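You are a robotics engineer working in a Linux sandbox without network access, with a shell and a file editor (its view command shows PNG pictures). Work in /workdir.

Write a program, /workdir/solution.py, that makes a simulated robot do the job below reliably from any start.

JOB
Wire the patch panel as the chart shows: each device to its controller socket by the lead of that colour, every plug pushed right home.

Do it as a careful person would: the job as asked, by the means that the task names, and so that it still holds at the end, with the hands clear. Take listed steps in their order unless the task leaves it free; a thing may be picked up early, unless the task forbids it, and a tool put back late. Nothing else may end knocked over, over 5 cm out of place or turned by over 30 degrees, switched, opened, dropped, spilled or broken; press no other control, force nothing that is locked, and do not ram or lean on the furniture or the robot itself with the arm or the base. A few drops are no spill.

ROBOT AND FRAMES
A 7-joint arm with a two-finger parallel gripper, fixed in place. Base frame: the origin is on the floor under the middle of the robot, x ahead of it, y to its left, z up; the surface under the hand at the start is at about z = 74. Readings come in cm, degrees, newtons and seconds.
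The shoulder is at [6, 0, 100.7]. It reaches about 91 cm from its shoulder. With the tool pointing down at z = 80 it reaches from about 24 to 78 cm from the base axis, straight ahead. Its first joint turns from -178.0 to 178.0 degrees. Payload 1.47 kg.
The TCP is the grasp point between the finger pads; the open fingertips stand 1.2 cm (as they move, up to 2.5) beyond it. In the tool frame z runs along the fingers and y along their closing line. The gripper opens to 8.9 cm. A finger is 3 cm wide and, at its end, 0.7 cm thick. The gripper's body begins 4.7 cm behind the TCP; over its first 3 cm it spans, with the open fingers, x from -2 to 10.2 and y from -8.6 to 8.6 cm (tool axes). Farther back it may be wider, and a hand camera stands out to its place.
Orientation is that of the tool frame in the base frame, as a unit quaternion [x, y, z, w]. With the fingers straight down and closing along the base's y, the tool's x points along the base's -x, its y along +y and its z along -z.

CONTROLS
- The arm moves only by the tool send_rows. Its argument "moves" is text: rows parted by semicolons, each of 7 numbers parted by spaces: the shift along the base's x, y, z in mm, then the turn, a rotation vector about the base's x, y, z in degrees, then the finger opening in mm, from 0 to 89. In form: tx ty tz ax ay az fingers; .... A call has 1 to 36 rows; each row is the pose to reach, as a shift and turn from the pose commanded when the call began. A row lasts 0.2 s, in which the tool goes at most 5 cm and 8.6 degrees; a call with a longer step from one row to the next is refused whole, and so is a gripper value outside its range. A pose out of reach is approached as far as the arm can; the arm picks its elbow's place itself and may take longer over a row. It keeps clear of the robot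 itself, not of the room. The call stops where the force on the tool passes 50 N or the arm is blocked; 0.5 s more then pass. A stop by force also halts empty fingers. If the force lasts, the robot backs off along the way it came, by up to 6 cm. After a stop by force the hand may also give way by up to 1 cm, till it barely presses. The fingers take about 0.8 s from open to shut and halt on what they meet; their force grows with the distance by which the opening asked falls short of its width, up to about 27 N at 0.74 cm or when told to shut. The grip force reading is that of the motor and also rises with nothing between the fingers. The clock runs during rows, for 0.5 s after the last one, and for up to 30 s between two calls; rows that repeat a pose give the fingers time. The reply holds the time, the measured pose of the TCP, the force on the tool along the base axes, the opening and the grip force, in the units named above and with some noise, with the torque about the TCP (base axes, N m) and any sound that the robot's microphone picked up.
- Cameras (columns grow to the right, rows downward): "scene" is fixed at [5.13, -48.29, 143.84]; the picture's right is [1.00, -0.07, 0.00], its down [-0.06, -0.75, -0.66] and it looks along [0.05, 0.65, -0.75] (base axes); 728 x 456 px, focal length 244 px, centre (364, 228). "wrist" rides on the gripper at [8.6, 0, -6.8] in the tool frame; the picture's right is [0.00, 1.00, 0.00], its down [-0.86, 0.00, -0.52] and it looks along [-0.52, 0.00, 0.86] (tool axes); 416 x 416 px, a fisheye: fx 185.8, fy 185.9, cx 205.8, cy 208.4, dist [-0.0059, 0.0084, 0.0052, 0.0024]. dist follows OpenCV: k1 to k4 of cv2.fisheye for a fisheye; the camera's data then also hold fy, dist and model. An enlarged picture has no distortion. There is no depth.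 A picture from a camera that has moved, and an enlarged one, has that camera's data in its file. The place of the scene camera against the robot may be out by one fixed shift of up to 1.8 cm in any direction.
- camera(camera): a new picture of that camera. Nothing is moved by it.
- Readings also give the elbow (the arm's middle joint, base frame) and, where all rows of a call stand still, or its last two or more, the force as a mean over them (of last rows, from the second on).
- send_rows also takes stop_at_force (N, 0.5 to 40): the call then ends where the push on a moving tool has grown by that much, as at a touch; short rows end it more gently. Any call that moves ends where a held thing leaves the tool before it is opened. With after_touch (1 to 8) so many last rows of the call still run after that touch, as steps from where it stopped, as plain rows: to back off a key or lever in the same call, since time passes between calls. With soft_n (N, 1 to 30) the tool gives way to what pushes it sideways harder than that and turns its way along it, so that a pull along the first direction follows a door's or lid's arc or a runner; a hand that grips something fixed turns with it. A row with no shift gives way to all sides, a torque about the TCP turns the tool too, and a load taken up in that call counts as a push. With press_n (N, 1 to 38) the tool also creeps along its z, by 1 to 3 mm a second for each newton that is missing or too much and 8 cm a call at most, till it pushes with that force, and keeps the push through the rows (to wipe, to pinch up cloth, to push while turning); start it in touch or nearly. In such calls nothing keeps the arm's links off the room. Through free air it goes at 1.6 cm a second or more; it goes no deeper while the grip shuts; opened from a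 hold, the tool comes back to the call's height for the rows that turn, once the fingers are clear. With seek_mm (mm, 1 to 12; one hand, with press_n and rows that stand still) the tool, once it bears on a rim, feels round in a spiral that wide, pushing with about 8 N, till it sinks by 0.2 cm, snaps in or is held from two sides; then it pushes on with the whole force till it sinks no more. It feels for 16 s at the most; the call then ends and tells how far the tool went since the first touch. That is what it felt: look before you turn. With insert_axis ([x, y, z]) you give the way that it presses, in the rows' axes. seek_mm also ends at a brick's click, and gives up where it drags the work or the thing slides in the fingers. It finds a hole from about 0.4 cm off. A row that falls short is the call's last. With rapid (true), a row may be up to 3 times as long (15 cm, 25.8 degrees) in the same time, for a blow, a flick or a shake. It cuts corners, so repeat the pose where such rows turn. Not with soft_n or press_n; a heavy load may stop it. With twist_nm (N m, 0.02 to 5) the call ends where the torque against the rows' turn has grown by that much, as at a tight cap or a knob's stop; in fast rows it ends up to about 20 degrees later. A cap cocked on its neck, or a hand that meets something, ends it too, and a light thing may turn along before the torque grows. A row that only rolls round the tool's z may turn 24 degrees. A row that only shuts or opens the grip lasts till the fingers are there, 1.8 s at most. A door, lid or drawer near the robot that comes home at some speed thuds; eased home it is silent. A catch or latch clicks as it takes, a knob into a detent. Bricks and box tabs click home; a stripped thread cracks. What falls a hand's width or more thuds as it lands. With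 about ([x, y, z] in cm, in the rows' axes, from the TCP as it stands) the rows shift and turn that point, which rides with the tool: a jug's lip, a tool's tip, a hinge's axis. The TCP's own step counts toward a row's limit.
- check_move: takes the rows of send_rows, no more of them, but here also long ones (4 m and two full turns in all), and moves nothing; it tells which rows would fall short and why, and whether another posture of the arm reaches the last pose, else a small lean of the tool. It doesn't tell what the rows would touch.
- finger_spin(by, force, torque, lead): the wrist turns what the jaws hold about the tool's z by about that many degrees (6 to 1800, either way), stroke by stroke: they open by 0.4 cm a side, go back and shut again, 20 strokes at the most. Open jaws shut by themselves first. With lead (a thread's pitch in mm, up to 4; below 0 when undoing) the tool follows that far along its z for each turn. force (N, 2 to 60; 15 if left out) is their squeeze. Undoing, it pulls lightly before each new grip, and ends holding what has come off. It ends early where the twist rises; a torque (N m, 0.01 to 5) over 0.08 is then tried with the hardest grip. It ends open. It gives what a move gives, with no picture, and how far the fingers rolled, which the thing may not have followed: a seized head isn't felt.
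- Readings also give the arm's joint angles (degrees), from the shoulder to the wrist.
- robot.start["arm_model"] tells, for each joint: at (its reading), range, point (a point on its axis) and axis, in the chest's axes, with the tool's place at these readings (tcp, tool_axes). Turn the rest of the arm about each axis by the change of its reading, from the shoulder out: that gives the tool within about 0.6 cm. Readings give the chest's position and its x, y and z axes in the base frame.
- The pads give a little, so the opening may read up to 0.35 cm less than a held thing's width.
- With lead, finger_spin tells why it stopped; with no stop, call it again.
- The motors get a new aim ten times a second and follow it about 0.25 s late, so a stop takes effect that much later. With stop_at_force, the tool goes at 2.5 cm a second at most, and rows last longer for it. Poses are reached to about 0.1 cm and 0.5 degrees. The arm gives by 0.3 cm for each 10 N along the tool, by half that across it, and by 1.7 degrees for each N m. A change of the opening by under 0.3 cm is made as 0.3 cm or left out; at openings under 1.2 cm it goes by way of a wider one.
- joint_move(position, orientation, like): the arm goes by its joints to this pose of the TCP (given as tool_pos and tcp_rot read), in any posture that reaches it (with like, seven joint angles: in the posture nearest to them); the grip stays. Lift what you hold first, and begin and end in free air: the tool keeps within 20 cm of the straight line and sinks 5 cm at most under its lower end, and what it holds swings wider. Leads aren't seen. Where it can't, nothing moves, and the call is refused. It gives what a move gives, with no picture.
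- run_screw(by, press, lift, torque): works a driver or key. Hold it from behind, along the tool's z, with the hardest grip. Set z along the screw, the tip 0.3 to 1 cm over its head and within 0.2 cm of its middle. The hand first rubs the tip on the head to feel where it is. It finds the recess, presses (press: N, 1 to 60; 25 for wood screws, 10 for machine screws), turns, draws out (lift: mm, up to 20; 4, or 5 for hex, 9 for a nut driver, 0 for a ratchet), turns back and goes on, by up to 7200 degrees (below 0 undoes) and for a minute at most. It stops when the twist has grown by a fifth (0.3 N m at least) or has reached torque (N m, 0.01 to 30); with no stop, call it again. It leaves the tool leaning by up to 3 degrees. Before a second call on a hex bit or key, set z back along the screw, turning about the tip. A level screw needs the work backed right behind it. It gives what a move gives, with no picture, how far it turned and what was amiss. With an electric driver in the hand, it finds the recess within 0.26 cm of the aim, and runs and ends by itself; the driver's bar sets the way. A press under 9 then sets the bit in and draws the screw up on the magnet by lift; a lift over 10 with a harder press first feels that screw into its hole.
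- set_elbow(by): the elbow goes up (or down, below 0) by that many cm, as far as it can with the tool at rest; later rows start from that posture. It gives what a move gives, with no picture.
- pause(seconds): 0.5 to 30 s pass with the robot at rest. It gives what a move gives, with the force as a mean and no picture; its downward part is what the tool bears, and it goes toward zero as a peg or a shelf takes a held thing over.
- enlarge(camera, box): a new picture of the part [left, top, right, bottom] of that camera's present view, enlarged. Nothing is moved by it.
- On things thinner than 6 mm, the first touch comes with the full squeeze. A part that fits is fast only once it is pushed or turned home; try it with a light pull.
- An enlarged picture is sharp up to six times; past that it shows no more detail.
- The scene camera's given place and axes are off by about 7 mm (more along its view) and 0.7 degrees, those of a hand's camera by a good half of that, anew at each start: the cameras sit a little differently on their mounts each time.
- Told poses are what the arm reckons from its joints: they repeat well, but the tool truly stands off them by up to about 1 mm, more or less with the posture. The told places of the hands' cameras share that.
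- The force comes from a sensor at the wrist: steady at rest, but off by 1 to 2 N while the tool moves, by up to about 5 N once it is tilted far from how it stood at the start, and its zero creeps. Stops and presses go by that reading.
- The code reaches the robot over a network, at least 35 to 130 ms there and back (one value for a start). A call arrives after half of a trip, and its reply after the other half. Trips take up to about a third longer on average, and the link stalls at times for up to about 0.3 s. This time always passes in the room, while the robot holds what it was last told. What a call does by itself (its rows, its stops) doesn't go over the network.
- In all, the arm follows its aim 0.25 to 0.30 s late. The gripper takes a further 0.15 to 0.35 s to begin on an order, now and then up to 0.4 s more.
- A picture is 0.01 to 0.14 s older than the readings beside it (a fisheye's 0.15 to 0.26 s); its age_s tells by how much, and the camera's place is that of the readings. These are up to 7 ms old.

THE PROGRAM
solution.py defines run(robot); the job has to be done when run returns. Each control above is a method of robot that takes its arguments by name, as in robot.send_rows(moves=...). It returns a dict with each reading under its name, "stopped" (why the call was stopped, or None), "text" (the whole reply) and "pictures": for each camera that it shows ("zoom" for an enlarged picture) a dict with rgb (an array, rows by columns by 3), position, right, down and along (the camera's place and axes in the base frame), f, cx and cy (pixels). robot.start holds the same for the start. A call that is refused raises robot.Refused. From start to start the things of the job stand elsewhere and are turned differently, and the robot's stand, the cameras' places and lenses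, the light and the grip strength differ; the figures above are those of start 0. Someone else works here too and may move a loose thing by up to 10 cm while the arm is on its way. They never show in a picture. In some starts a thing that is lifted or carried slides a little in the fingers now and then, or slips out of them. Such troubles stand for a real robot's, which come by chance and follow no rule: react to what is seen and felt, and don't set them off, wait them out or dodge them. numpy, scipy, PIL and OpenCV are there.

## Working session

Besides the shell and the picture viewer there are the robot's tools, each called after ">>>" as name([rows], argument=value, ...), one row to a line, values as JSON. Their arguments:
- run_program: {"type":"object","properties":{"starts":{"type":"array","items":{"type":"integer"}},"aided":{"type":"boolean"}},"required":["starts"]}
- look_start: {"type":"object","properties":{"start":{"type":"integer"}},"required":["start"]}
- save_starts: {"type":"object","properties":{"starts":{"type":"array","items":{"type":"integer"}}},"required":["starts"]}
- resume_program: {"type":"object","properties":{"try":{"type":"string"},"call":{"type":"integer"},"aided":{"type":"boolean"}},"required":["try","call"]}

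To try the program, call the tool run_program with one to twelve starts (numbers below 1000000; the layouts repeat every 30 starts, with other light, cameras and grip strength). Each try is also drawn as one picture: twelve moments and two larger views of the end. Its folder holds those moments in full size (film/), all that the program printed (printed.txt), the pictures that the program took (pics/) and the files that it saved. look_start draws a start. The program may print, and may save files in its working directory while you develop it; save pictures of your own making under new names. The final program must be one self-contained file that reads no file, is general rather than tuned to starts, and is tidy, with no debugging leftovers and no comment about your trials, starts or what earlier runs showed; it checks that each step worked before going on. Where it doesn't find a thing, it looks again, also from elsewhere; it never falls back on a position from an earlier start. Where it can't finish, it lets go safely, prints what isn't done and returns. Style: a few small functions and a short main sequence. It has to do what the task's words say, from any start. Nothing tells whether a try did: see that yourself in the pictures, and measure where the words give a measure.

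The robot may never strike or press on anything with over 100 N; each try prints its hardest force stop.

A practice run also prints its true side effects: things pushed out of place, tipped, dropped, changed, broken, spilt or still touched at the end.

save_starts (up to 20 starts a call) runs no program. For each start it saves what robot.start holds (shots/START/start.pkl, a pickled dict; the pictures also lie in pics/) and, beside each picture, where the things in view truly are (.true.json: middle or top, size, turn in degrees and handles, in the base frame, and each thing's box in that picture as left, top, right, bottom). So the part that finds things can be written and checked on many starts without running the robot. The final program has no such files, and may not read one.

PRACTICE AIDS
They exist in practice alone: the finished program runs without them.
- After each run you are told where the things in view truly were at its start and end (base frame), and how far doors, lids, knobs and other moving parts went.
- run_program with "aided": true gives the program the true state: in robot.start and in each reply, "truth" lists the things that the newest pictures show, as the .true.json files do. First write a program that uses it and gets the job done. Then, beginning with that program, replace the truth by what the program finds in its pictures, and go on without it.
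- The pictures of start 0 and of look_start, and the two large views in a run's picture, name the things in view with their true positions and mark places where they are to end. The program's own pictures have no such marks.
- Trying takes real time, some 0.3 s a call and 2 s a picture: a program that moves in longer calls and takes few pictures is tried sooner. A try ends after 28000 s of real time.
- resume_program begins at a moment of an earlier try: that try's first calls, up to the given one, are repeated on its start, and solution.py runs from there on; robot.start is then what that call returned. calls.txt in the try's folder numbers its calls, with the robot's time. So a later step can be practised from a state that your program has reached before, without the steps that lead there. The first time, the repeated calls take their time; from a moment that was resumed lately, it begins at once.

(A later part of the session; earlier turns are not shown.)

```bash
cd /workdir; cat src/20_view.py src/30_panel.py src/40_plugs.py src/42_held.py src/45_chart.py
```

```text
# ---------------------------------------------------------------- pictures

class View:
    """A picture with its camera's geometry; `mount` corrects the camera's told place and axes."""

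    def __init__(self, picture, mount=np.zeros(6), fingers=()):
        self.picture, self.fingers = picture, fingers
        self.rgb = np.asarray(picture["rgb"], np.float32)
        told = np.column_stack([picture["right"], picture["down"], picture["along"]])
        self.origin = np.asarray(picture["position"]) + told @ mount[:3]
        self.axes = told @ Rotation.from_rotvec(mount[3:], degrees=True).as_matrix()
        self.focal = np.array([picture["f"], picture.get("fy", picture["f"])])
        self.centre = np.array([picture["cx"], picture["cy"]]) - 0.5

    def project(self, points):
        local = (np.asarray(points, float) - self.origin) @ self.axes
        side, depth = local[..., :2], local[..., 2:]
        if self.picture.get("dist") is None:
            return self.centre + self.focal * side / np.maximum(depth, 1e-3)
        reach = np.linalg.norm(side, axis=-1, keepdims=True) + 1e-9
        angle = np.arctan2(reach, depth)
        return self.centre + self.focal * side / reach * angle * np.polyval([*self.picture["dist"][::-1], 1], angle ** 2)

    def sample(self, points):
        """The colours seen at a grid of points, NaN outside the picture."""
        return cv2.remap(self.rgb, np.float32(self.project(points)), None, cv2.INTER_LINEAR, borderValue=(np.nan,) * 3)

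    def hidden(self, points, boxes):
        return np.any([np.zeros(points.shape[:-1], bool), *(box.hides(self.origin, points) for box in boxes)], axis=0)


def log_grey(rgb):
    return np.log(rgb.mean(axis=-1) + 8)


def chroma(rgb):
    """Log red and log blue against green."""
    logs = np.log(rgb + 8)
    return logs[..., [0, 2]] - logs[..., 1:2]


def blurred(image, size):
    return cv2.GaussianBlur(np.float32(image), (0, 0), size)


def shifted(image, offset):
    return cv2.warpAffine(image, np.float32([[1, 0, -offset[1]], [0, 1, -offset[0]]]), image.shape[::-1])


def disc(width):
    return cv2.getStructuringElement(cv2.MORPH_ELLIPSE, (round(width) | 1,) * 2)


# ---------------------------------------------------------------- the panel

SOCKETS = list(itertools.product(range(2), range(6)))       # (row, place from the left); row 0 is the controller


@dataclass
class Panel:
    origin: np.ndarray      # the middle of the controller row, on the panel's top
    yaw: float

    def point(self, back, left, up=0.0):
        return self.origin + turn("z", self.yaw) @ [back, left, up]

    def socket(self, row, place):
        return self.point(row * ROW_GAP, (2.5 - place) * PITCH)

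    def box(self, low, high):
        return Box(self.origin, turn("z", self.yaw), low, high)

    def boxes(self):
        """The panel's body, the tabs that hold it down, and its devices."""
        return [self.box((PANEL_FRONT, -PANEL_HALF, -PANEL_HEIGHT), (PANEL_BACK, PANEL_HALF, 0)),
                self.box((3.7, -PANEL_HALF - 2.2, -PANEL_HEIGHT), (6.6, PANEL_HALF + 2.2, 0.5 - PANEL_HEIGHT)),
                self.box((10.2, -13.8, 0), (13.8, 13.8, 3.1))]


def spot_panel(view, around):
    """The best match for a row of light rings in front of a row of dark ones, or None."""
    step = 0.2
    points = grid(np.array([*around[:2], TABLE + PANEL_HEIGHT]), 32, step)
    grey = np.nan_to_num(log_grey(view.sample(points)), nan=4.5)
    spots, shade = np.tanh((blurred(grey, 0.5 / step) - blurred(grey, 1 / step)) / 0.15), blurred(grey, 0.6 / step)
    best = (0, None)
    for yaw in range(-45, 46, 1):
        model = Panel(np.zeros(3), yaw)
        score = sum((1 - 2 * row) * shifted(spots, model.socket(row, place) / step) for row, place in SOCKETS)
        for left in np.arange(-2, 3) * PITCH:
            front, back = (shifted(shade, model.point(x, left) / step) for x in (0, ROW_GAP))
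            score += np.clip(back - front, -0.6, 0.6)
        if score.max() > best[0]:
            best = (score.max(), Panel(points[np.unravel_index(score.argmax(), score.shape)], yaw))
    return best[1] if best[0] > 7 else None


def find_ring(view, centre, row, slack):
    """The middle of a socket's ring, within `slack` of `centre`, and the share of its rim that shows."""
    step, radius, sign = 0.03, RING, 1 - 2 * row
    grey = log_grey(view.sample(grid(centre, radius + slack + 0.4, step)))
    if np.isnan(grey).mean() > 0.3:
        return centre, 0.0
    grey = blurred(np.where(np.isnan(grey), np.nanmean(grey), grey), 1.5) * sign
    ways = np.array([along(a)[:2] for a in range(0, 360, 6)])
    middle, edge = (len(grey) - 1) / 2, np.gradient(grey)
    votes = sum(shifted(np.clip(-edge[0] * w[0] - edge[1] * w[1], -0.03, 0.03), w * radius / step) for w in ways)
    votes[np.hypot(*(np.indices(votes.shape) - middle)) > slack / step] = -9
    spot = np.array(np.unravel_index(votes.argmax(), votes.shape), float)
    radii = (radius + np.linspace(-0.2, 0.2, 41)) / step
    profile = ndimage.map_coordinates(grey, spot[:, None, None] + ways.T[:, :, None] * radii, order=1)
    drop = ndimage.gaussian_filter1d(-np.gradient(profile, axis=1), 2, axis=1)
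    rim, strong = spot + ways * radii[drop.argmax(axis=1), None], drop.max(axis=1) > 0.004
    misfit = lambda c: (np.linalg.norm(rim - c[:2], axis=1) - c[2]) * strong
    fit = least_squares(misfit, [*spot, radius / step], loss="cauchy", f_scale=0.7)
    return centre + [*(fit.x[:2] - middle) * step, 0], np.mean(strong & (np.abs(fit.fun) < 2))


def fit_panel(pictures, panel, mount):
    """Fit the panel's place and the hand camera's mount to the rings that several pictures show."""
    for slack in (1.2, 0.3):
        seen = []
        for picture in pictures:
            view = View(picture, mount)
            rings = {s: find_ring(view, panel.socket(*s), s[0], slack) for s in SOCKETS}
            seen.append({s: view.project(point) for s, (point, share) in rings.items() if share > 0.7})

        def misfit(x):
            model = Panel(x[:3], x[3])
            errors = [View(picture, x[4:]).project([model.socket(*s) for s in rings]) - list(rings.values())
                      for picture, rings in zip(pictures, seen) if rings]
            return np.concatenate([*(e.ravel() for e in errors), x[4:] * 2, [(x[2] - TABLE - PANEL_HEIGHT) * 50]])

        if sum(len(rings) >= 6 for rings in seen) < 3:
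            return None
        fit = least_squares(misfit, [*panel.origin, panel.yaw, *mount], loss="soft_l1")
        panel, mount = Panel(fit.x[:3], fit.x[3]), fit.x[4:]
    log('fit',[len(r) for r in seen],np.sqrt(np.mean(fit.fun**2)).round(2),fit.x.round(2))  #DBG
    return panel, mount


# ---------------------------------------------------------------- leads and plugs

HUES = {"red": (1.1, 0.1), "green": (-0.95, -0.5), "blue": (-0.45, 0.9), "yellow": (0.15, -1.2)}
COLOURS = [*HUES, "white", "black"]
WORK_AREA = Box(np.zeros(3), np.eye(3), (24, -66, 0), (100, 66, 200))


def smooth_mean(values, weights, size):
    overall = np.sum(values * weights) / (np.sum(weights) + 1e-6)
    return (blurred(values * weights, size) + 0.02 * overall) / (blurred(weights, size) + 0.02)


def narrow(match, step):
    """Drop what is too broad to be a lead."""
    solid = cv2.morphologyEx(np.uint8(match > 0.3), cv2.MORPH_OPEN, disc(3.4 / step))
    return np.float32(match * (1 - cv2.dilate(solid, disc(2.0 / step))))


@dataclass
class Plug:
    centre: np.ndarray      # the middle of the barrel
    axis: np.ndarray        # towards the pin
    colour: str
    score: float = 0.0

    @property
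    def heading(self):
        return bearing(self.axis)


class Cord(Plug):
    """A straight piece of a lead's cord."""


class Patch:
    """A flat piece of a view, with how much each of its points looks like each lead."""

    def __init__(self, view, points, bench):
        self.origin, self.points = view.origin, points
        self.step = np.linalg.norm(points[0, 1] - points[0, 0])
        rgb = view.sample(points)
        fingers, fixtures = view.hidden(points, view.fingers), view.hidden(points, bench.obstacles)
        self.seen = ~np.isnan(rgb[..., 0]) & ~fingers
        self.bare = self.seen & ~fixtures & WORK_AREA.holds(points, 0)
        rgb = np.nan_to_num(rgb, nan=100.0)
        tint, grey = chroma(rgb) - bench.white, log_grey(rgb)
        wood = bench.wood - bench.white
        plain = self.bare & (np.linalg.norm(tint - wood, axis=-1) < 0.08)
        light = grey - smooth_mean(grey, plain, 1.5 / self.step)
        self.match = {}
        for colour, hue in HUES.items():
            way = np.array(hue) - wood
            ahead, aside = (tint - wood) @ unit(way), np.abs((tint - wood) @ unit([-way[1], way[0]]))
            self.match[colour] = ramp(ahead, 0.2, 0.5) * ramp(aside / np.maximum(ahead, 0.1), 0.6, 0.4) * self.seen
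        dull = ramp(np.linalg.norm(tint, axis=-1), 0.4, 0.25) * self.bare
        neutral, black = dull * ramp(tint @ wood / (wood @ wood), 0.7, 0.3), np.float32(dull * ramp(light, -0.45, -0.85))
        gloss = cv2.morphologyEx(black, cv2.MORPH_CLOSE, disc(0.8 / self.step))
        halo = ndimage.maximum_filter(self.match["blue"], round(0.6 / self.step))
        self.match["black"] = np.maximum(black, gloss * neutral)
        self.match["white"] = neutral * ramp(light, -0.35, -0.1) * (1 - halo) * (1 - gloss)
        self.match["blue"] *= np.where(self.bare, 1, ramp(tint[..., 1], 0.45, 0.6))
        self.match = {colour: narrow(match, self.step) for colour, match in self.match.items()}
        self.leads = np.max(list(self.match.values()), axis=0)
        strange = ~(plain | fingers | fixtures) & (self.leads < 0.3)
        self.strange = cv2.morphologyEx(np.float32(strange), cv2.MORPH_OPEN, disc(1.2 / self.step))

    def others(self, colour):
        return np.max([match for name, match in self.match.items() if name != colour], axis=0)

    def at(self, image, points):
        """The values of one of the patch's images at points of its plane."""
        base = self.points[0, 0]
        ways = np.column_stack([self.points[1, 0] - base, self.points[0, 1] - base]) / self.step ** 2
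        return ndimage.map_coordinates(image, np.moveaxis((points - base) @ ways, -1, 0), np.float32, order=1)

    def mean(self, image, centres, heading, spans, sides):
        """The mean of an image over a pattern of points, set down at each centre with this heading."""
        offsets = np.array([[a, b, 0] for a in spans for b in sides]) @ turn("z", heading).T
        return self.at(image, centres[..., None, :] + offsets).mean(axis=-1)


def plug_score(patch, colour, centres, heading):
    """How well plugs lying at these centres with this heading explain the patch, 1 at best."""
    mean = lambda spans, sides: patch.mean(patch.match[colour], centres, heading, spans, sides)
    barrel = mean(np.linspace(-1.15, 1.15, 6), (-0.42, -0.15, 0.15, 0.42))
    flanks = mean(np.linspace(-1.2, 1.2, 5), (-1.05, 1.05))
    nose, shoulders = mean((1.9, 2.3), (-0.45, 0.45)), mean((-2.0, -2.4), (-0.65, 0.65))
    cord, beyond = mean((-1.8, -2.2, -2.7, -3.1), (0,)), mean((3.0, 3.4), (0,))
    return 0.8 * barrel + 0.2 * cord - 0.5 * flanks - 0.2 * nose - 0.1 * shoulders - 0.1 * beyond


def spot_plugs(patch, colour):
    """The plugs of one colour that lie on the bare bench, best first."""
    thick = blurred(patch.match[colour] * patch.bare, 0.45 / patch.step)
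    peaks = np.argwhere((thick == ndimage.maximum_filter(thick, round(1.2 / patch.step))) & (thick > 0.5))
    found = []
    for peak in sorted(map(tuple, peaks), key=lambda p: -thick[p])[:8]:
        centres = grid(patch.points[peak], 1.2, 0.2).reshape(-1, 3)
        scores = np.array([plug_score(patch, colour, centres, heading) for heading in range(0, 360, 10)])
        heading, spot = np.unravel_index(scores.argmax(), scores.shape)
        found.append(Plug(centres[spot], along(10 * heading), colour, scores.max()))
    plugs = []
    for plug in sorted(found, key=lambda p: -p.score):
        if plug.score > 0.55 and all(apart(plug.centre, other.centre) > 1.25 for other in plugs):
            plugs.append(plug)
    return plugs


def outline(plug, origin, points):
    """How far outside the plug's barrel and sleeve the rays from `origin` through `points` pass."""
    rays = points - origin
    rays = rays / np.linalg.norm(rays, axis=-1, keepdims=True)
    cos, offset = rays @ plug.axis, origin - plug.centre
    sin = np.sqrt(np.maximum(1 - cos ** 2, 1e-4))
    side = np.abs(np.cross(rays, plug.axis) @ offset) / sin
    lengthwise = (offset @ plug.axis - cos * (rays @ offset)) / sin ** 2

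    def cylinder(middle, length, radius):
        bulge = np.sqrt(np.maximum(radius ** 2 - side ** 2, 0)) * np.abs(cos)
        return np.maximum(side - radius, (np.abs(lengthwise - middle) - length / 2) * sin - bulge)

    return np.minimum(cylinder(0, BARREL, RADIUS), cylinder(-(BARREL + SLEEVE) / 2, SLEEVE, 0.3))


def fit_plug(plug, patch):
    """Refine a lying plug's place and heading on a close view."""
    near = (patch.seen if plug.colour in HUES else patch.bare) & (outline(plug, patch.origin, patch.points) < 0.8)
    points, match = patch.points[near], patch.match[plug.colour][near]
    if len(points) < 200:
        raise Stuck(f"the {plug.colour} plug is hidden")
    model = lambda x: Plug(plug.centre + [*x[:2], 0], along(plug.heading + 20 * x[2]), plug.colour)
    misfit = lambda x, blur: ramp(outline(model(x), patch.origin, points), blur, -blur) - match
    x = np.zeros(3)
    for blur in (0.3, 0.08):
        x = least_squares(misfit, x, args=(blur,), loss="soft_l1", f_scale=0.3, max_nfev=25).x
    fitted = model(x)
    gaps = outline(fitted, patch.origin, points)
    fitted.score = match[gaps < -0.08].sum() / max(np.sum(gaps < -0.08), 1) - match[gaps > 0.15].mean()
    return fitted


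def crowding(patch, centres, heading, inner=RADIUS + 0.3, spans=np.linspace(-1.5, 1.5, 9)):
    """The share of the fingers' landing places, on both sides of these centres, that leads cover."""
    sides = np.linspace(inner, inner + 1.1, 5)
    return patch.mean(patch.leads, centres, heading, spans, [*sides, *-sides])


def covered(patch, colour):
    """Whether another lead lies across this one, and so cuts its picture in pieces."""
    own = cv2.morphologyEx(np.uint8(patch.match[colour] > 0.3), cv2.MORPH_CLOSE, disc(0.3 / patch.step))
    pieces, count = ndimage.label(own, np.ones((3, 3)))
    big = [n for n in range(1, count + 1) if np.sum(pieces == n) * patch.step ** 2 > 0.9]
    bridges = cv2.dilate(np.uint8(patch.others(colour) > 0.3), disc(0.5 / patch.step))
    joined, _ = ndimage.label(own | bridges & cv2.dilate(own, disc(1.8 / patch.step)), np.ones((3, 3)))
    return len({joined[pieces == n][0] for n in big}) < len(big)


def spot_cord(patch, colour, around, radius):
    """A straight piece of a lead's cord with room for the fingers on both sides, or None."""
    line = blurred(patch.match[colour], 0.12 / patch.step) * patch.bare
    centres = patch.points[(line > 0.5) & (np.linalg.norm(patch.points - around, axis=-1) < radius)]
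    centres, best = centres[::len(centres) // 600 + 1], None
    for heading in range(0, 180, 10) if len(centres) else ():
        scores = (patch.mean(line, centres, heading, np.linspace(-1.6, 1.6, 7), (0,)) - 4 * crowding(patch, centres, heading, 0.6)
                  - 2 * patch.mean(1.0 - patch.bare, centres, heading, (-2, 0, 2), (-2.5, 2.5)))
        if scores.max() > (best.score if best else 0.4):
            best = Cord(centres[scores.argmax()], along(heading), colour, scores.max())
    return best


# ---------------------------------------------------------------- the plug in the hand

PIN_OUTLINE = (0.55, 0.18), (0.85, 0.18), (1.15, 0.18), (1.26, 0.155), (1.34, 0.12)      # its radius along its length


@dataclass
class Held:
    """How a plug sits in the fingers, in the tool frame."""
    front: np.ndarray       # the middle of the barrel's front face
    axis: np.ndarray
    score: float = 0.0

    @property
    def tip(self):
        return self.front + self.axis * PIN

    @property
    def standoff(self):
        """How far the barrel stands out beyond the fingers."""
        return min((self.front - [x, 0, FINGER_TIP]) @ self.axis for x in (-FINGER_HALF, FINGER_HALF))

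    def upright(self, point, heading):
        """The hand's pose in which the plug stands upright with its tip at `point`."""
        axes = hand(heading, LEVEL - 90)
        axes = Rotation.from_rotvec(np.cross(axes @ self.axis, -UP)).as_matrix() @ axes
        return point - axes @ self.tip, axes

    def __str__(self):  #DBG
        a = hand(0, LEVEL) @ self.axis; return f'<off{self.standoff:.2f} y{self.tip[1]:.2f} p{-np.degrees(np.arcsin(a[2])):.0f} w{np.degrees(np.arcsin(a[1])):.0f} sc{self.score:.2f}>'  #DBG


def edge_strength(view, fronts, axes):
    """How clearly the barrel's front rim and the pin's outline show, for each of many poses of a plug."""
    sight = unit(fronts - view.origin)
    side = unit(np.cross(sight, axes))
    near, onward = np.cross(side, axes), np.cross(side, sight)
    arc = lambda count: (np.cos(a) * near + np.sin(a) * side for a in np.linspace(-0.9, 0.9, count))
    edges = [*((fronts + way * RADIUS, onward) for way in arc(8)), *((fronts + axes * PIN + way * 0.1, onward) for way in arc(5)),
             *((fronts + axes * s + side * r * sign, side) for s, r in PIN_OUTLINE for sign in (-1, 1))]
    points, normals = (np.stack(column, axis=1) for column in zip(*edges))
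    inner, outer = (np.log(view.sample(points + normals * offset) + 12) for offset in (-0.025, 0.025))
    return np.tanh(np.linalg.norm(np.nan_to_num(outer - inner), axis=-1) / 0.35).mean(axis=-1)


def fit_held(view, arm, held, tilt=0.0):
    """Fit a held plug to a picture: how far it has slid and swerved, and how it dips, by up to `tilt` radians."""
    best, sideways = np.zeros(4), np.array([0, 1, 0])
    for spans, counts in (((0.6, 0.25, 0.15, tilt), (25, 11, 7, 15)), ((0.04, 0.04, 0.04, tilt / 8), (7,) * 4)):
        x = best + np.array(list(itertools.product(*(np.unique(np.linspace(-s, s, n)) for s, n in zip(spans, counts)))))
        fronts = held.front + x[:, :1] * held.axis + x[:, 1:2] * sideways
        axes = unit(held.axis + x[:, 2:3] * sideways + x[:, 3:] * np.cross(held.axis, sideways))
        scores = edge_strength(view, arm.place + fronts @ arm.axes.T, axes @ arm.axes.T)
        n = np.argmax(scores - np.abs(x) @ [0.2, 0.3, 0.5, 0.2])
        best = x[n]
    return Held(fronts[n], axes[n], scores[n])


# ---------------------------------------------------------------- the chart

CHART_LEAN, CHART_HALF, CHART_HEIGHT = 30.0, 21.0, 30.0
CHART_ROWS = 22.3 - 4.08 * np.arange(6)     # how far up its face the drawn leads are
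DRAWN_MIDDLE, DRAWN_LENGTH = 3.5, 22.0


def chart_axes(yaw):
    """Down the chart's face, to its right, and out of it."""
    return turn("z", yaw) @ turn("y", CHART_LEAN) @ np.array([[0, 0, -1.0], [0, -1, 0], [-1, 0, 0]])


def spot_chart(patch):
    """The middle of the chart's foot and its yaw, from the leads drawn on it; None if they do not show."""
    middles, yaws = [], []
    for colour in HUES:
        pieces, count = ndimage.label(patch.match[colour] > 0.4)
        for n, (rows, columns) in enumerate(ndimage.find_objects(pieces), 1):
            height, width = (rows.stop - rows.start) * patch.step, (columns.stop - columns.start) * patch.step
            if 0.7 < width / DRAWN_LENGTH < 1.4 and height < 0.4 * width:
                ends = [patch.points[:, column][pieces[:, column] == n].mean(axis=0)
                        for column in (columns.start + 2, columns.stop - 3)]
                left, right = ((end - patch.origin) / (patch.origin[2] - end[2]) for end in ends)
                drop = (DRAWN_LENGTH - 5 * patch.step) / np.linalg.norm(left - right)
                middles.append(patch.origin + drop * (left + right) / 2)
                yaws.append(bearing(left - right) - 90)
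    if len(yaws) < 2:
        return None
    down, right, _ = chart_axes(np.median(yaws)).T
    feet = [middle + down * (TABLE - middle[2]) / down[2] - right * DRAWN_MIDDLE for middle in middles]
    return np.median(feet, axis=0), np.median(yaws)


def lettering(rgb):
    """Dark print on a light ground as ink from 0 to 1, cut to the print's own box."""
    grey = log_grey(np.nan_to_num(rgb, nan=np.nanmax(rgb)))
    ink = np.float32(ramp(grey, np.percentile(grey, 75), np.percentile(grey, 2)))
    marks, _ = ndimage.label(ink > 0.5)
    rows, columns = np.nonzero(np.isin(marks, marks[len(marks) // 2]) & (marks > 0))
    return ink[rows.min():rows.max() + 1, columns.min():columns.max() + 1] if len(rows) > 50 else ink


def likeness(ink, scale, label):
    """The best correlation of a piece of print, at about this scale, with a label on the panel."""
    sized = (cv2.resize(ink, None, fx=scale * k, fy=scale * k, interpolation=cv2.INTER_AREA) for k in (0.96, 1, 1.04))
    padded = (cv2.copyMakeBorder(image, 3, 3, 3, 3, cv2.BORDER_CONSTANT) for image in sized)
    fitting = [image for image in padded if np.all(np.less_equal(image.shape, label.shape))]
    return max((cv2.matchTemplate(label, image, cv2.TM_CCOEFF_NORMED).max() for image in fitting), default=0)


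def read_chart(view, foot, yaw, panel, panel_views, white):
    """Each colour's (controller socket, device socket), by matching the chart's print with the panel's; or None."""
    step, axes, upright = 0.05, chart_axes(yaw), turn("z", panel.yaw + 180)
    piece = lambda up, right, half: view.sample(grid(foot + axes @ [-up, right, 0], half, step, axes))

    def label(back, place, half, sign):
        points = grid(panel.point(back, (2.5 - place) * PITCH), half, step, upright)
        return np.float32(sign * np.ma.median(np.ma.masked_invalid([log_grey(v.sample(points)) for v in panel_views]), 0))

    names = [label(4.9, place, (1.1, 2.7), -1) for place in range(6)]
    letters = [label(-2.75, place, (1.6, 1.8), 1) for place in range(6)]
    by_letter, by_name, by_colour = [], [], []
    for up in CHART_ROWS:
        letter, name = lettering(piece(up + 0.7, 17.6, (2.0, 2.4))), lettering(piece(up + 0.9, -14.3, (1.9, 6.1)))
        by_letter.append([likeness(letter, 2.15 / step / letter.shape[0], other) for other in letters])
        by_name.append([likeness(name, 4.2 / step / name.shape[1], other) for other in names])
        drawn = np.nanmedian([piece(up, DRAWN_MIDDLE + end, (0.3, 0.6)) for end in (-9.7, 9.7)], axis=(0, 1, 2))
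        paper = np.nanpercentile(piece(up, DRAWN_MIDDLE, (2, 12)), 75, axis=(0, 1))
        look = np.r_[chroma(drawn) - white, log_grey(drawn) - log_grey(paper)]
        looks = [*([*hue, look[2]] for hue in HUES.values()), (0, 0, 0), (0, 0, -1.4)]
        by_colour.append(1 - np.linalg.norm(look - looks, axis=1) / 2)
    tables = np.nan_to_num([by_letter, by_name, by_colour])
    choices = [linear_sum_assignment(-table)[1] for table in tables]
    log('chart', choices, [table[range(6), choice].min() for table, choice in zip(tables, choices)], [np.min(np.sort(t, 1)[:, -1] - np.sort(t, 1)[:, -2]) for t in tables])  #DBG
    if any(table[range(6), choice].min() < 0.4 for table, choice in zip(tables, choices)):
        return None
    return {COLOURS[colour]: ((0, int(letter)), (1, int(name))) for letter, name, colour in zip(*choices)}
```

```bash
cd /workdir; cat tr.sh lg.sh t_seat.py t_common.py show.py mkexp.py exp.py ed.py; ls runs; nproc
```

```text
#!/bin/bash
# tr.sh RUNPREFIX : troubles only
for d in runs/$1*; do r=$(basename $d); echo "== $r"; ./lg.sh $r | awk '/PLUG </{pl=$4" "$(NF-1)$NF} /STUCK|SNAG|SHORT|REFUSED|UNPLUG|SEAT False|SEAT True False|contact/{print pl, substr($0,1,105)}'; done
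#!/bin/bash
# lg.sh run : condensed log with clock
awk '/^   \./{t=$2; next} /^  pic/{p=$2; next} /^  effort/{next} /^again/{next} /^(scene|fit|colours|chart|level touch|pinch touch|first touch)/{next} {sub(/stopped in row.*/,""); gsub(/ 74.65/,""); gsub(/  +/," "); gsub(/0000000+[0-9]*|9999999+[0-9]*/,""); printf "%s p%s %s\n", int(t), p, substr($0,1,110)}' runs/$1/log.txt
import sys,glob,re
for r in sorted(sum((glob.glob('runs/'+a+'*') for a in sys.argv[2:]),[])):
    pin=None;pic=0
    for l in open(r+'/log.txt'):
        if l.startswith('  pic'): pic=l.split()[1]
        if l.startswith('pin '): pin=re.sub(r'ring \[.*\]','',l[4:].strip())
        if l.startswith('contact'): pin=pin[:7]+'c'+l[l.index('<'):].strip()
        if l.startswith('SEAT'):
            t=l.split()[3:]
            ok=l.startswith('SEAT True True')
            if len(t)>4 and (sys.argv[1]=='all' or (sys.argv[1]=='ok')==ok): print(r[5:8]+'/'+r[14:],pic,pin[:46],' '.join(t[-6:] if ok else t[2:]))
import os,glob,warnings; os.environ.setdefault('ECHO','1'); warnings.simplefilter('ignore')
for f in sorted(glob.glob('src/*.py')): exec(open(f).read())
from types import SimpleNamespace as NS
from mont import mont
def load(f):
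    d=pickle.load(open(f,'rb')); b=NS(white=d['white'],wood=d['wood'],panel=d['panel'] and Panel(*d['panel']),wired=d['wired'])
    b.obstacles=[Box(**x) for x in d['boxes']] if 'boxes' in d else b.panel.boxes() if b.panel else []
    v=View(d['pic'],d['mount'],[Box(*d['tool'][:2],*s) for s in finger_shapes(d['tool'][2])]); return d,b,v
def patch_of(f):
    d,b,v=load(f); c=at_height(d['centre'],TABLE+RADIUS); r=d['radius']; return d,b,v,Patch(v,grid(c,r*1.15,max(.06,r/170)),b)
import sys,glob,pickle,os,re,cv2,numpy as np
from mont import mont
# show.py run cols size spec...   spec: a-b | n | tag
d=glob.glob('runs/'+sys.argv[1])[0]; F=sorted(glob.glob(d+'/v*_*.pkl')); ims=[]
for s in sys.argv[4:]:
    for f in F:
        n=int(os.path.basename(f)[1:4]); tag=os.path.basename(f)[5:-4]; m=re.fullmatch(r'(\d+)(?:-(\d+))?',s)
        if (m and int(m[1])<=n<=int(m[2] or m[1])) or s==tag:
            im=pickle.load(open(f,'rb'))['pic']['rgb'][...,::-1].copy(); cv2.putText(im,f'{n} {tag}',(4,20),0,.7,(255,0,255),2); ims.append(im)
mont(ims,'v/m.jpg',int(sys.argv[2]),int(sys.argv[3]))
# mkexp.py RUN PIC exp.py : solution.py = src + restore() from that picture's state + experiment
import sys,glob,pickle,base64,re,zlib,numpy as np
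run,n,exp=sys.argv[1:4]
f=glob.glob(f'runs/{run}/v{int(n):03d}_*.pkl')[0]; d=pickle.load(open(f,'rb')); d.pop('truth',None)
lay=int(run.split('start')[1])%30; st=pickle.load(open(f'shots/{lay}/start.pkl','rb'))
if int(run.split('start')[1])>=30: st=pickle.load(open(f'runs/{run}/start.pkl','rb'))
st={k:v for k,v in st.items() if k not in('truth',)}
for p in st['pictures'].values(): p['rgb']=np.zeros_like(p['rgb'])
d['pic']=None
blob=base64.b64encode(zlib.compress(pickle.dumps((st,d)))).decode()
src=''.join(open(f).read() for f in sorted(glob.glob('src/*.py')))
src+=f'''
def restore(robot):
    import base64,zlib
    st,d=pickle.loads(zlib.decompress(base64.b64decode("{blob}")))
    class R:
        start=st
        def __getattr__(s,k): return getattr(robot,k)
    b=Bench(R()); b.mount=d['mount']; b.panel=Panel(*d['panel']); b.white=d['white']; b.wood=d['wood']; b.wired=dict.fromkeys(d['wired'])
    b.chart={{'red':((0,1),(1,0)),'black':((0,2),(1,1)),'yellow':((0,0),(1,2)),'green':((0,5),(1,3)),'blue':((0,3),(1,4)),'white':((0,4),(1,5))}}
    b.update(*[Box(**x) for x in d['boxes'][:4]])
    b.arm.note(robot.send_rows(moves='0 0 0 0 0 0 %.1f'%(0 if robot.start['gripper_force']>15 else 10*robot.start['gripper_width'])) if 'tool_pos' not in robot.start else robot.start)
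    b.arm.opening=0 if b.arm.reply['gripper_force']>15 else OPEN
    b.held=d['centre']; return b
'''
open('solution.py','w').write(src+open(exp).read()); compile(open('solution.py').read(),'s','exec')
print('clock',d['clock']); print([l for l in open(f'runs/{run}/calls.txt') if abs(float(l.split()[1])-d['clock'])<0.3])
def run(robot):
    b=restore(robot); arm=b.arm; target=b.held-UP*.7
    place0,level=level_pose(UP*(TABLE+RADIUS),0)
    tip=(target+UP-arm.place)@arm.axes; axis=-UP@arm.axes
    held=Held(tip-axis*PIN,axis); h0=arm.heading
    held=look_at_pin(b,held,target)
    def wrong(h,pitch,yaw):
        G=h.front-h.axis*1.7; side=np.array([0,1.,0])
        a=unit(h.axis+np.radians(pitch)*np.cross(h.axis,side)); f=G+a*1.7; tip=f+a*PIN
        a=unit(a+np.radians(yaw)*side); return Held(tip-a*PIN,a)
    for pitch,yaw in ((0,4),(5,0),(-5,0),(0,-5),(0,7),(8,3),(-4,-3),(3,-6),(0,0)):
        if not arm.holding() or held.standoff<.1: break
        log('TRIAL',pitch,yaw,held)
        home,h=push_home(arm,wrong(held,pitch,yaw),target); b.look(target+UP,3.5,'jam')
        if home:
            arm.grip(2); arm.go(*STRAIGHT.upright(target-UP*1.4,h0),step=.3,rest=1); arm.grip(0); held=STRAIGHT
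        elif h is STRAIGHT: held=h
        draw_out(arm,held.upright(target+UP,h0)[0][2]); arm.go(*held.upright(target+UP,h0))
        held=look_at_pin(b,held,target)
def sub(f,a,b):
    f='src/'+f if '/' not in f else f
    s=open(f).read(); assert s.count(a)==1,(f,a,s.count(a)); open(f,'w').write(s.replace(a,b))
def between(f,a,b,new):
    f='src/'+f if '/' not in f else f
    s=open(f).read(); i=s.index(a); j=s.index(b,i) if b else len(s); open(f,'w').write(s[:i]+new+s[j:])
003_start0
004_start1
005_start11
005_start19
005_start21
005_start3
005_start6
005_start8
006_start1
006_start5
007_start1
007_start5
008_start5
009_start1
009_start25
009_start5
009_start9
010_start0
011_start1
012_start0
012_start1
012_start3
012_start8
013_start8
014_start8
015_start1
016_start0
016_start1
016_start13
016_start3
016_start6
016_start8
017_start0
017_start1
017_start13
017_start18
017_start2
017_start3
017_start6
017_start8
018_start18
019_start18
020_start18
2
```

```bash
cd /workdir; grep -hE '^(TRIAL|dab|SEAT|REGRIP|pin)' runs/019_start18/log.txt runs/020_start18/log.txt | cut -c1-170; echo; python t_seat.py all 017 016 | cut -c1-150 | awk 'NR%4==0' | head -50
```

```text
pin <off0.73 y0.00 p1 w-0 sc0.77>
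TRIAL 0 4 <off0.73 y0.00 p1 w-0 sc0.77>
SEAT False 0.67:10 0.67:13 0.70:17 0.75:19r
pin <off0.75 y-0.11 p1 w-0 sc0.79>
TRIAL 0 -4 <off0.75 y-0.11 p1 w-0 sc0.79>
SEAT True 0.71:8 0.70:12 0.76:15 0.86:16 1.07:16r 1.48:12*r
pin <off0.67 y-0.12 p1 w-0 sc0.74>
TRIAL 5 0 <off0.67 y-0.12 p1 w-0 sc0.74>
dab [0. 0.] 0.09:1 0.09:4
dab [-0.2 -0. ] 0.17:-0 0.31:2 0.36:4 0.41:6 0.43:9 0.45:10
dab [0.2 0. ] 0.08:10
dab [-0.4 -0. ] 0.10:-0 0.26:0 0.27:2 0.36:6 0.37:7 0.42:11
dab [-0.1  -0.17] 0.08:7
dab [-0.1   0.17] 0.09:3 0.09:7
dab [ 0.1  -0.17] 0.10:1 0.12:5
dab [0.1  0.17] 0.09:1 0.13:5
dab [-0.3  -0.17] 0.13:2 0.13:5
dab [-0.3   0.17] 0.10:3 0.11:5
dab [0.4 0. ] 0.11:2 0.13:5
dab [-0.6  0. ] 0.21:1 0.33:2 0.37:5 0.38:8 0.44:11
dab [ 0.3  -0.17] 0.16:6
dab [0.3  0.17] 0.15:1 0.15:5
dab [-0.5  -0.17] 0.17:1 0.17:4 0.26:7
dab [-0.5   0.17] 0.16:3 0.17:6
dab [ 0.5  -0.17] 0.17:3 0.19:4 0.21:7
pin <off0.67 y-0.04 p1 w-0 sc0.74>
TRIAL -5 0 <off0.67 y-0.04 p1 w-0 sc0.74>
dab [0. 0.] 0.07:0 0.07:3 0.08:8
dab [-0.2  0. ] 0.08:0 0.17:2 0.32:3 0.41:4 0.45:8 0.46:9 0.52:12
dab [ 0.2 -0. ] 0.07:9
dab [-0.4  0. ] 0.17:1 0.31:1 0.39:3 0.41:7 0.43:9 0.47:11
dab [-0.1  -0.17] 0.14:7
dab [-0.1   0.17] 0.13:4 0.14:6
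dab [ 0.1  -0.17] 0.17:2 0.18:5 0.19:7
dab [0.1  0.17] 0.19:3 0.22:5 0.24:8
dab [-0.3  -0.17] 0.22:3 0.23:5 0.26:8
dab [-0.3   0.17] 0.26:0 0.27:5 0.31:6 0.37:8 0.43:10
SEAT False 0.95:8 1.06:8 1.14:10 1.28:12 1.44:14 1.53:16 1.92:12r
pin <off0.17 y-0.07 p1 w1 sc0.53>
TRIAL 0 6 <off0.67 y-0.04 p1 w-0 sc0.74>
SEAT False 0.90:0 1.10:0 1.30:0 1.52:0 1.71:0
pin <off0.16 y-0.01 p1 w-2 sc0.59>
TRIAL 8 3 <off0.67 y-0.04 p1 w-0 sc0.74>
SEAT False 0.69:0 0.96:0 1.14:-0 1.34:-0 1.53:0 1.77:0
pin <off0.13 y0.16 p1 w-4 sc0.65>
TRIAL -8 -3 <off0.67 y-0.04 p1 w-0 sc0.74>
SEAT False 0.87:1 1.09:0 1.30:0 1.51:0 1.69:0 1.80:3
pin <off0.13 y0.01 p1 w-2 sc0.57>
TRIAL 0 -6 <off0.67 y-0.04 p1 w-0 sc0.74>
SEAT False 0.83:0 1.01:-0 1.25:-0 1.45:0 1.64:0 1.86:0
pin <off0.24 y0.28 p1 w-11 sc0.61>
TRIAL 0 0 <off0.67 y-0.04 p1 w-0 sc0.74>
SEAT False 0.91:-0 1.07:-0 1.26:0 1.46:0 1.67:0 1.87:0
pin <off0.11 y0.03 p1 w-1 sc0.56>
pin <off0.73 y0.00 p1 w-0 sc0.77>
TRIAL 0 4 <off0.73 y0.00 p1 w-0 sc0.77>
dab [0. 0.] 0.10:0 0.15:1 0.26:3 0.33:5
SEAT False 0.32:4 0.44:6 0.71:4 0.70:10 0.71:14 0.73:16 0.76:18r
REGRIP 0.76
SEAT True 0.77:4 0.85:6 0.93:9 0.97:11 1.04:13 1.49:8*
pin <off0.76 y-0.01 p0 w0 sc0.76>
TRIAL 5 0 <off0.76 y-0.01 p0 w0 sc0.76>
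dab [0. 0.] 0.03:1 0.03:3 0.04:8
dab [-0.2  0. ] -0.03:0 0.06:0 0.18:2 0.33:2 0.39:4
SEAT True 0.43:3 0.72:1 0.76:4 0.80:8 0.90:11 0.94:14 0.99:15 1.47:9*r
pin <off0.82 y-0.04 p0 w0 sc0.73>
TRIAL -5 0 <off0.82 y-0.04 p0 w0 sc0.73>
dab [0. 0.] 0.02:-0 0.06:2 0.05:5
dab [-0.2  0. ] 0.04:2 0.04:5
dab [0.2 0. ] 0.07:-1 0.14:1 0.31:1 0.32:2 0.46:4
SEAT True 0.48:4 0.73:2 0.74:5 0.86:8 0.92:10 1.01:14 1.42:7*
pin <off0.83 y-0.04 p0 w0 sc0.81>
TRIAL 0 -5 <off0.83 y-0.04 p0 w0 sc0.81>
dab [0. 0.] 0.04:-0 0.15:0 0.31:1 0.39:2 0.45:4
SEAT True 0.49:4 0.56:6 0.80:4 0.81:10 0.80:12 0.91:14 0.99:16 1.50:10*r
pin <off0.81 y0.02 p0 w-1 sc0.79>
TRIAL 0 7 <off0.81 y0.02 p0 w-1 sc0.79>
dab [0. 0.] -0.08:0 0.14:-0 0.22:0 0.28:2 0.33:4
SEAT False 0.39:4 0.40:8 0.49:11 0.52:13 0.56:16 0.67:16r 0.78:19r
REGRIP 0.78
SEAT True 0.92:3 1.03:5 1.13:7 1.17:9 1.25:12 1.28:14 1.71:10*
pin <off0.78 y0.04 p0 w-2 sc0.80>
TRIAL 8 3 <off0.78 y0.04 p0 w-2 sc0.80>
dab [0. 0.] -0.02:0 0.09:3
dab [-0.2  0. ] 0.07:1 0.07:3
dab [0.2 0. ] 0.06:-0 0.09:4
dab [-0.4  0. ] 0.16:0 0.25:0 0.29:3
SEAT False 0.34:3 0.39:5 0.45:8 0.48:11 0.53:14 0.57:16 0.67:18r
REGRIP 0.66
pin <off0.39 y0.37 p-0 w-6 sc0.61>
Traceback (most recent call last):
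  File "/workdir/t_seat.py", line 11, in <module>
    if len(t)>4 and (sys.argv[1]=='all' or (sys.argv[1]=='ok')==ok): print(r[5:8]+'/'+r[14:],pic,pin[:46],' '.join(t[-6:] if ok else t[2:]))
                                                                                                 ~~~^^^^^
TypeError: 'NoneType' object is not subscriptable
```

```bash
cd /workdir; ./lg.sh 017_start2 | grep -vE 'SEAT|dab|pin |held' | tail -75
```

```text
1838 p184 wipe [3.9 3.3 1.2 0.9 0.9 0.6 0.6 0.6 0.6 1.2 4. 4. 3. 2.1 2.1 2.1 2.4 3.9]
1846 p185 STUCK the black plug did not go home
1846 p185 place [30.55 33.83] 112.0 2.36 20
1880 p189 PLUG <black [36.1 9.05] -60 0.86> (0, 2)
1880 p189 ready <black [36.1 9.05] -60 0.86> 0.0 -60.0
1886 p190 ready <black [36.08 9.21] -57 0.98> 0.0 -57.41
1906 p193 contact [ 0.08 -0.52 0.18] <off0.69 y0.06 p-1 w-1 sc0.00>
1937 p195 PLUG <black [35.32 29.38] 180 0.96> (1, 1)
1937 p195 ready <black [35.32 29.38] 180 0.96> 0.0 None
1937 p195 place [33.52 36.86] 116.54 0.7 20
1943 p197 pinch [1. 0. 0.] [0. 0. 0. 0.01 0. 0.01 0. 0.04]
1963 p198 laid 58.61 4.81
1963 p198 ready <black [36.77 33.3 ] 175 0.97> 0.0 None
1963 p198 place [33.52 36.86] 116.54 0.52 20
1971 p200 pinch [-9. 0. 0.] [0. 0. 0. 0. 0. 0. 0. 0.]
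1990 p201 laid 51.61 2.65
1990 p201 ready <black [35.23 34.83] 168 0.96> 0.0 None
1990 p201 STUCK the black plug would not lie well
1997 p203 PLUG <black [35.09 34.74] 170 0.85> (1, 1)
1997 p203 ready <black [35.09 34.74] 170 0.85> 0.0 None
1997 p203 place [30.55 33.83] 124.55 0.69 20
2005 p205 pinch [-16. 0. 0.] [0. 0. 0. 0. 0. 0. 0. 0.]
2023 p206 laid 48.91 2.21
2023 p206 ready <black [32.06 32.23] 173 0.96> 0.0 None
2023 p206 place [30.58 30.83] 125.0 0.78 20
2031 p208 pinch [-11. 0. 0.] [0.01 0.01 0. 0.01 0. 0.02 0. 0. ]
2050 p209 laid 43.55 0.76
2050 p209 ready <black [31.14 30.33] 169 0.95> 0.0 None
2050 p209 STUCK the black plug would not lie well
2056 p211 PLUG <black [30.88 30.29] 160 0.83> (1, 1)
2056 p211 ready <black [30.88 30.29] 160 0.83> 0.0 148.0
2062 p212 ready <black [31.21 30.25] 163 0.97> 0.0 None
2062 p212 STUCK the black plug could not be taken straight
2074 p214 PLUG <black [30.8 30.34] 170 0.96> (1, 1)
2074 p214 ready <black [30.8 30.34] 170 0.96> 0.0 None
2074 p214 place [30.58 30.83] 125.0 1.27 20
2081 p216 pinch [-16. 0. 0.] [0.01 0. 0. 0.01 0. 0.02 0. 0. ]
2100 p217 laid 43.12 0.76
2100 p217 ready <black [31.14 30.32] 168 0.94> 0.0 None
2100 p217 place [33.52 36.86] 116.54 0.59 20
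2107 p219 pinch [-17. 0. 0.] [0. 0. 0. 0. 0. 0.01 0. 0. ]
2126 p220 laid 48.16 2.47
2126 p220 ready <black [34.98 34.86] 165 0.95> 0.0 None
2126 p220 STUCK the black plug would not lie well
2144 p222 UNPLUG (0, 2) [-0.01 0.05 0.08] 1.28
2154 p222 place [33.86 -2.14] -112.0 1.13 20
2173 p222 STUCK the black lead has to be begun again
2189 p226 PLUG <black [33.14 -4.08] -120 0.87> (0, 2)
2189 p226 ready <black [33.14 -4.08] -120 0.87> 0.0 -120.0
2195 p227 ready <black [33.15 -3.94] -117 0.97> 0.0 -117.28
2234 p231 PLUG <black [32.55 25.85] 160 0.86> (1, 1)
2234 p231 ready <black [32.55 25.85] 160 0.86> 0.0 None
2234 p231 place [33.52 36.86] 116.54 0.73 20
2242 p233 pinch [159. 0. 0.] [0. 0. 0. 0. 0. 0. 0. 0.]
2261 p234 laid 33.17 2.39
2261 p234 ready <black [34.97 34.96] 150 0.88> 0.04 None
2261 p234 place [33.52 36.86] 116.54 0.22 20
2269 p236 pinch [157. 0. 0.] [0. 0. 0. 0. 0. 0. 0. 0.]
2288 p237 laid 32.75 2.27
2288 p237 ready <black [34.89 35.04] 149 0.89> 0.04 None
2288 p237 STUCK the black plug would not lie well
2304 p242 PLUG <black [34.21 35.65] 170 0.91> (1, 1)
2304 p242 ready <black [34.21 35.65] 170 0.91> 0.02 None
2304 p242 place [33.52 36.86] 116.54 0.35 20
2313 p244 pinch [-20. 0. 0.] [0.02 0.02 0. 0.01 0. 0.02 0. 0. ]
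2332 p245 laid 46.54 1.86
2332 p245 ready <black [34.63 35.36] 163 0.95> 0.0 None
2332 p245 place [33.52 36.86] 116.54 0.33 20
2343 p247 pinch [155. 0. 0.] [0. 0. 0. 0. 0. 0. 0. 0.]
2362 p248 laid 32.26 2.29
2362 p248 ready <black [34.91 35.04] 149 0.89> 0.04 None
2362 p248 STUCK the black plug would not lie well
2390 p253 UNPLUG (0, 2) [0.03 0.06 0.04] 1.28
2402 p253 place [33.86 -2.14] -112.0 1.16 20
2422 p253 STUCK the black lead has to be begun again
```

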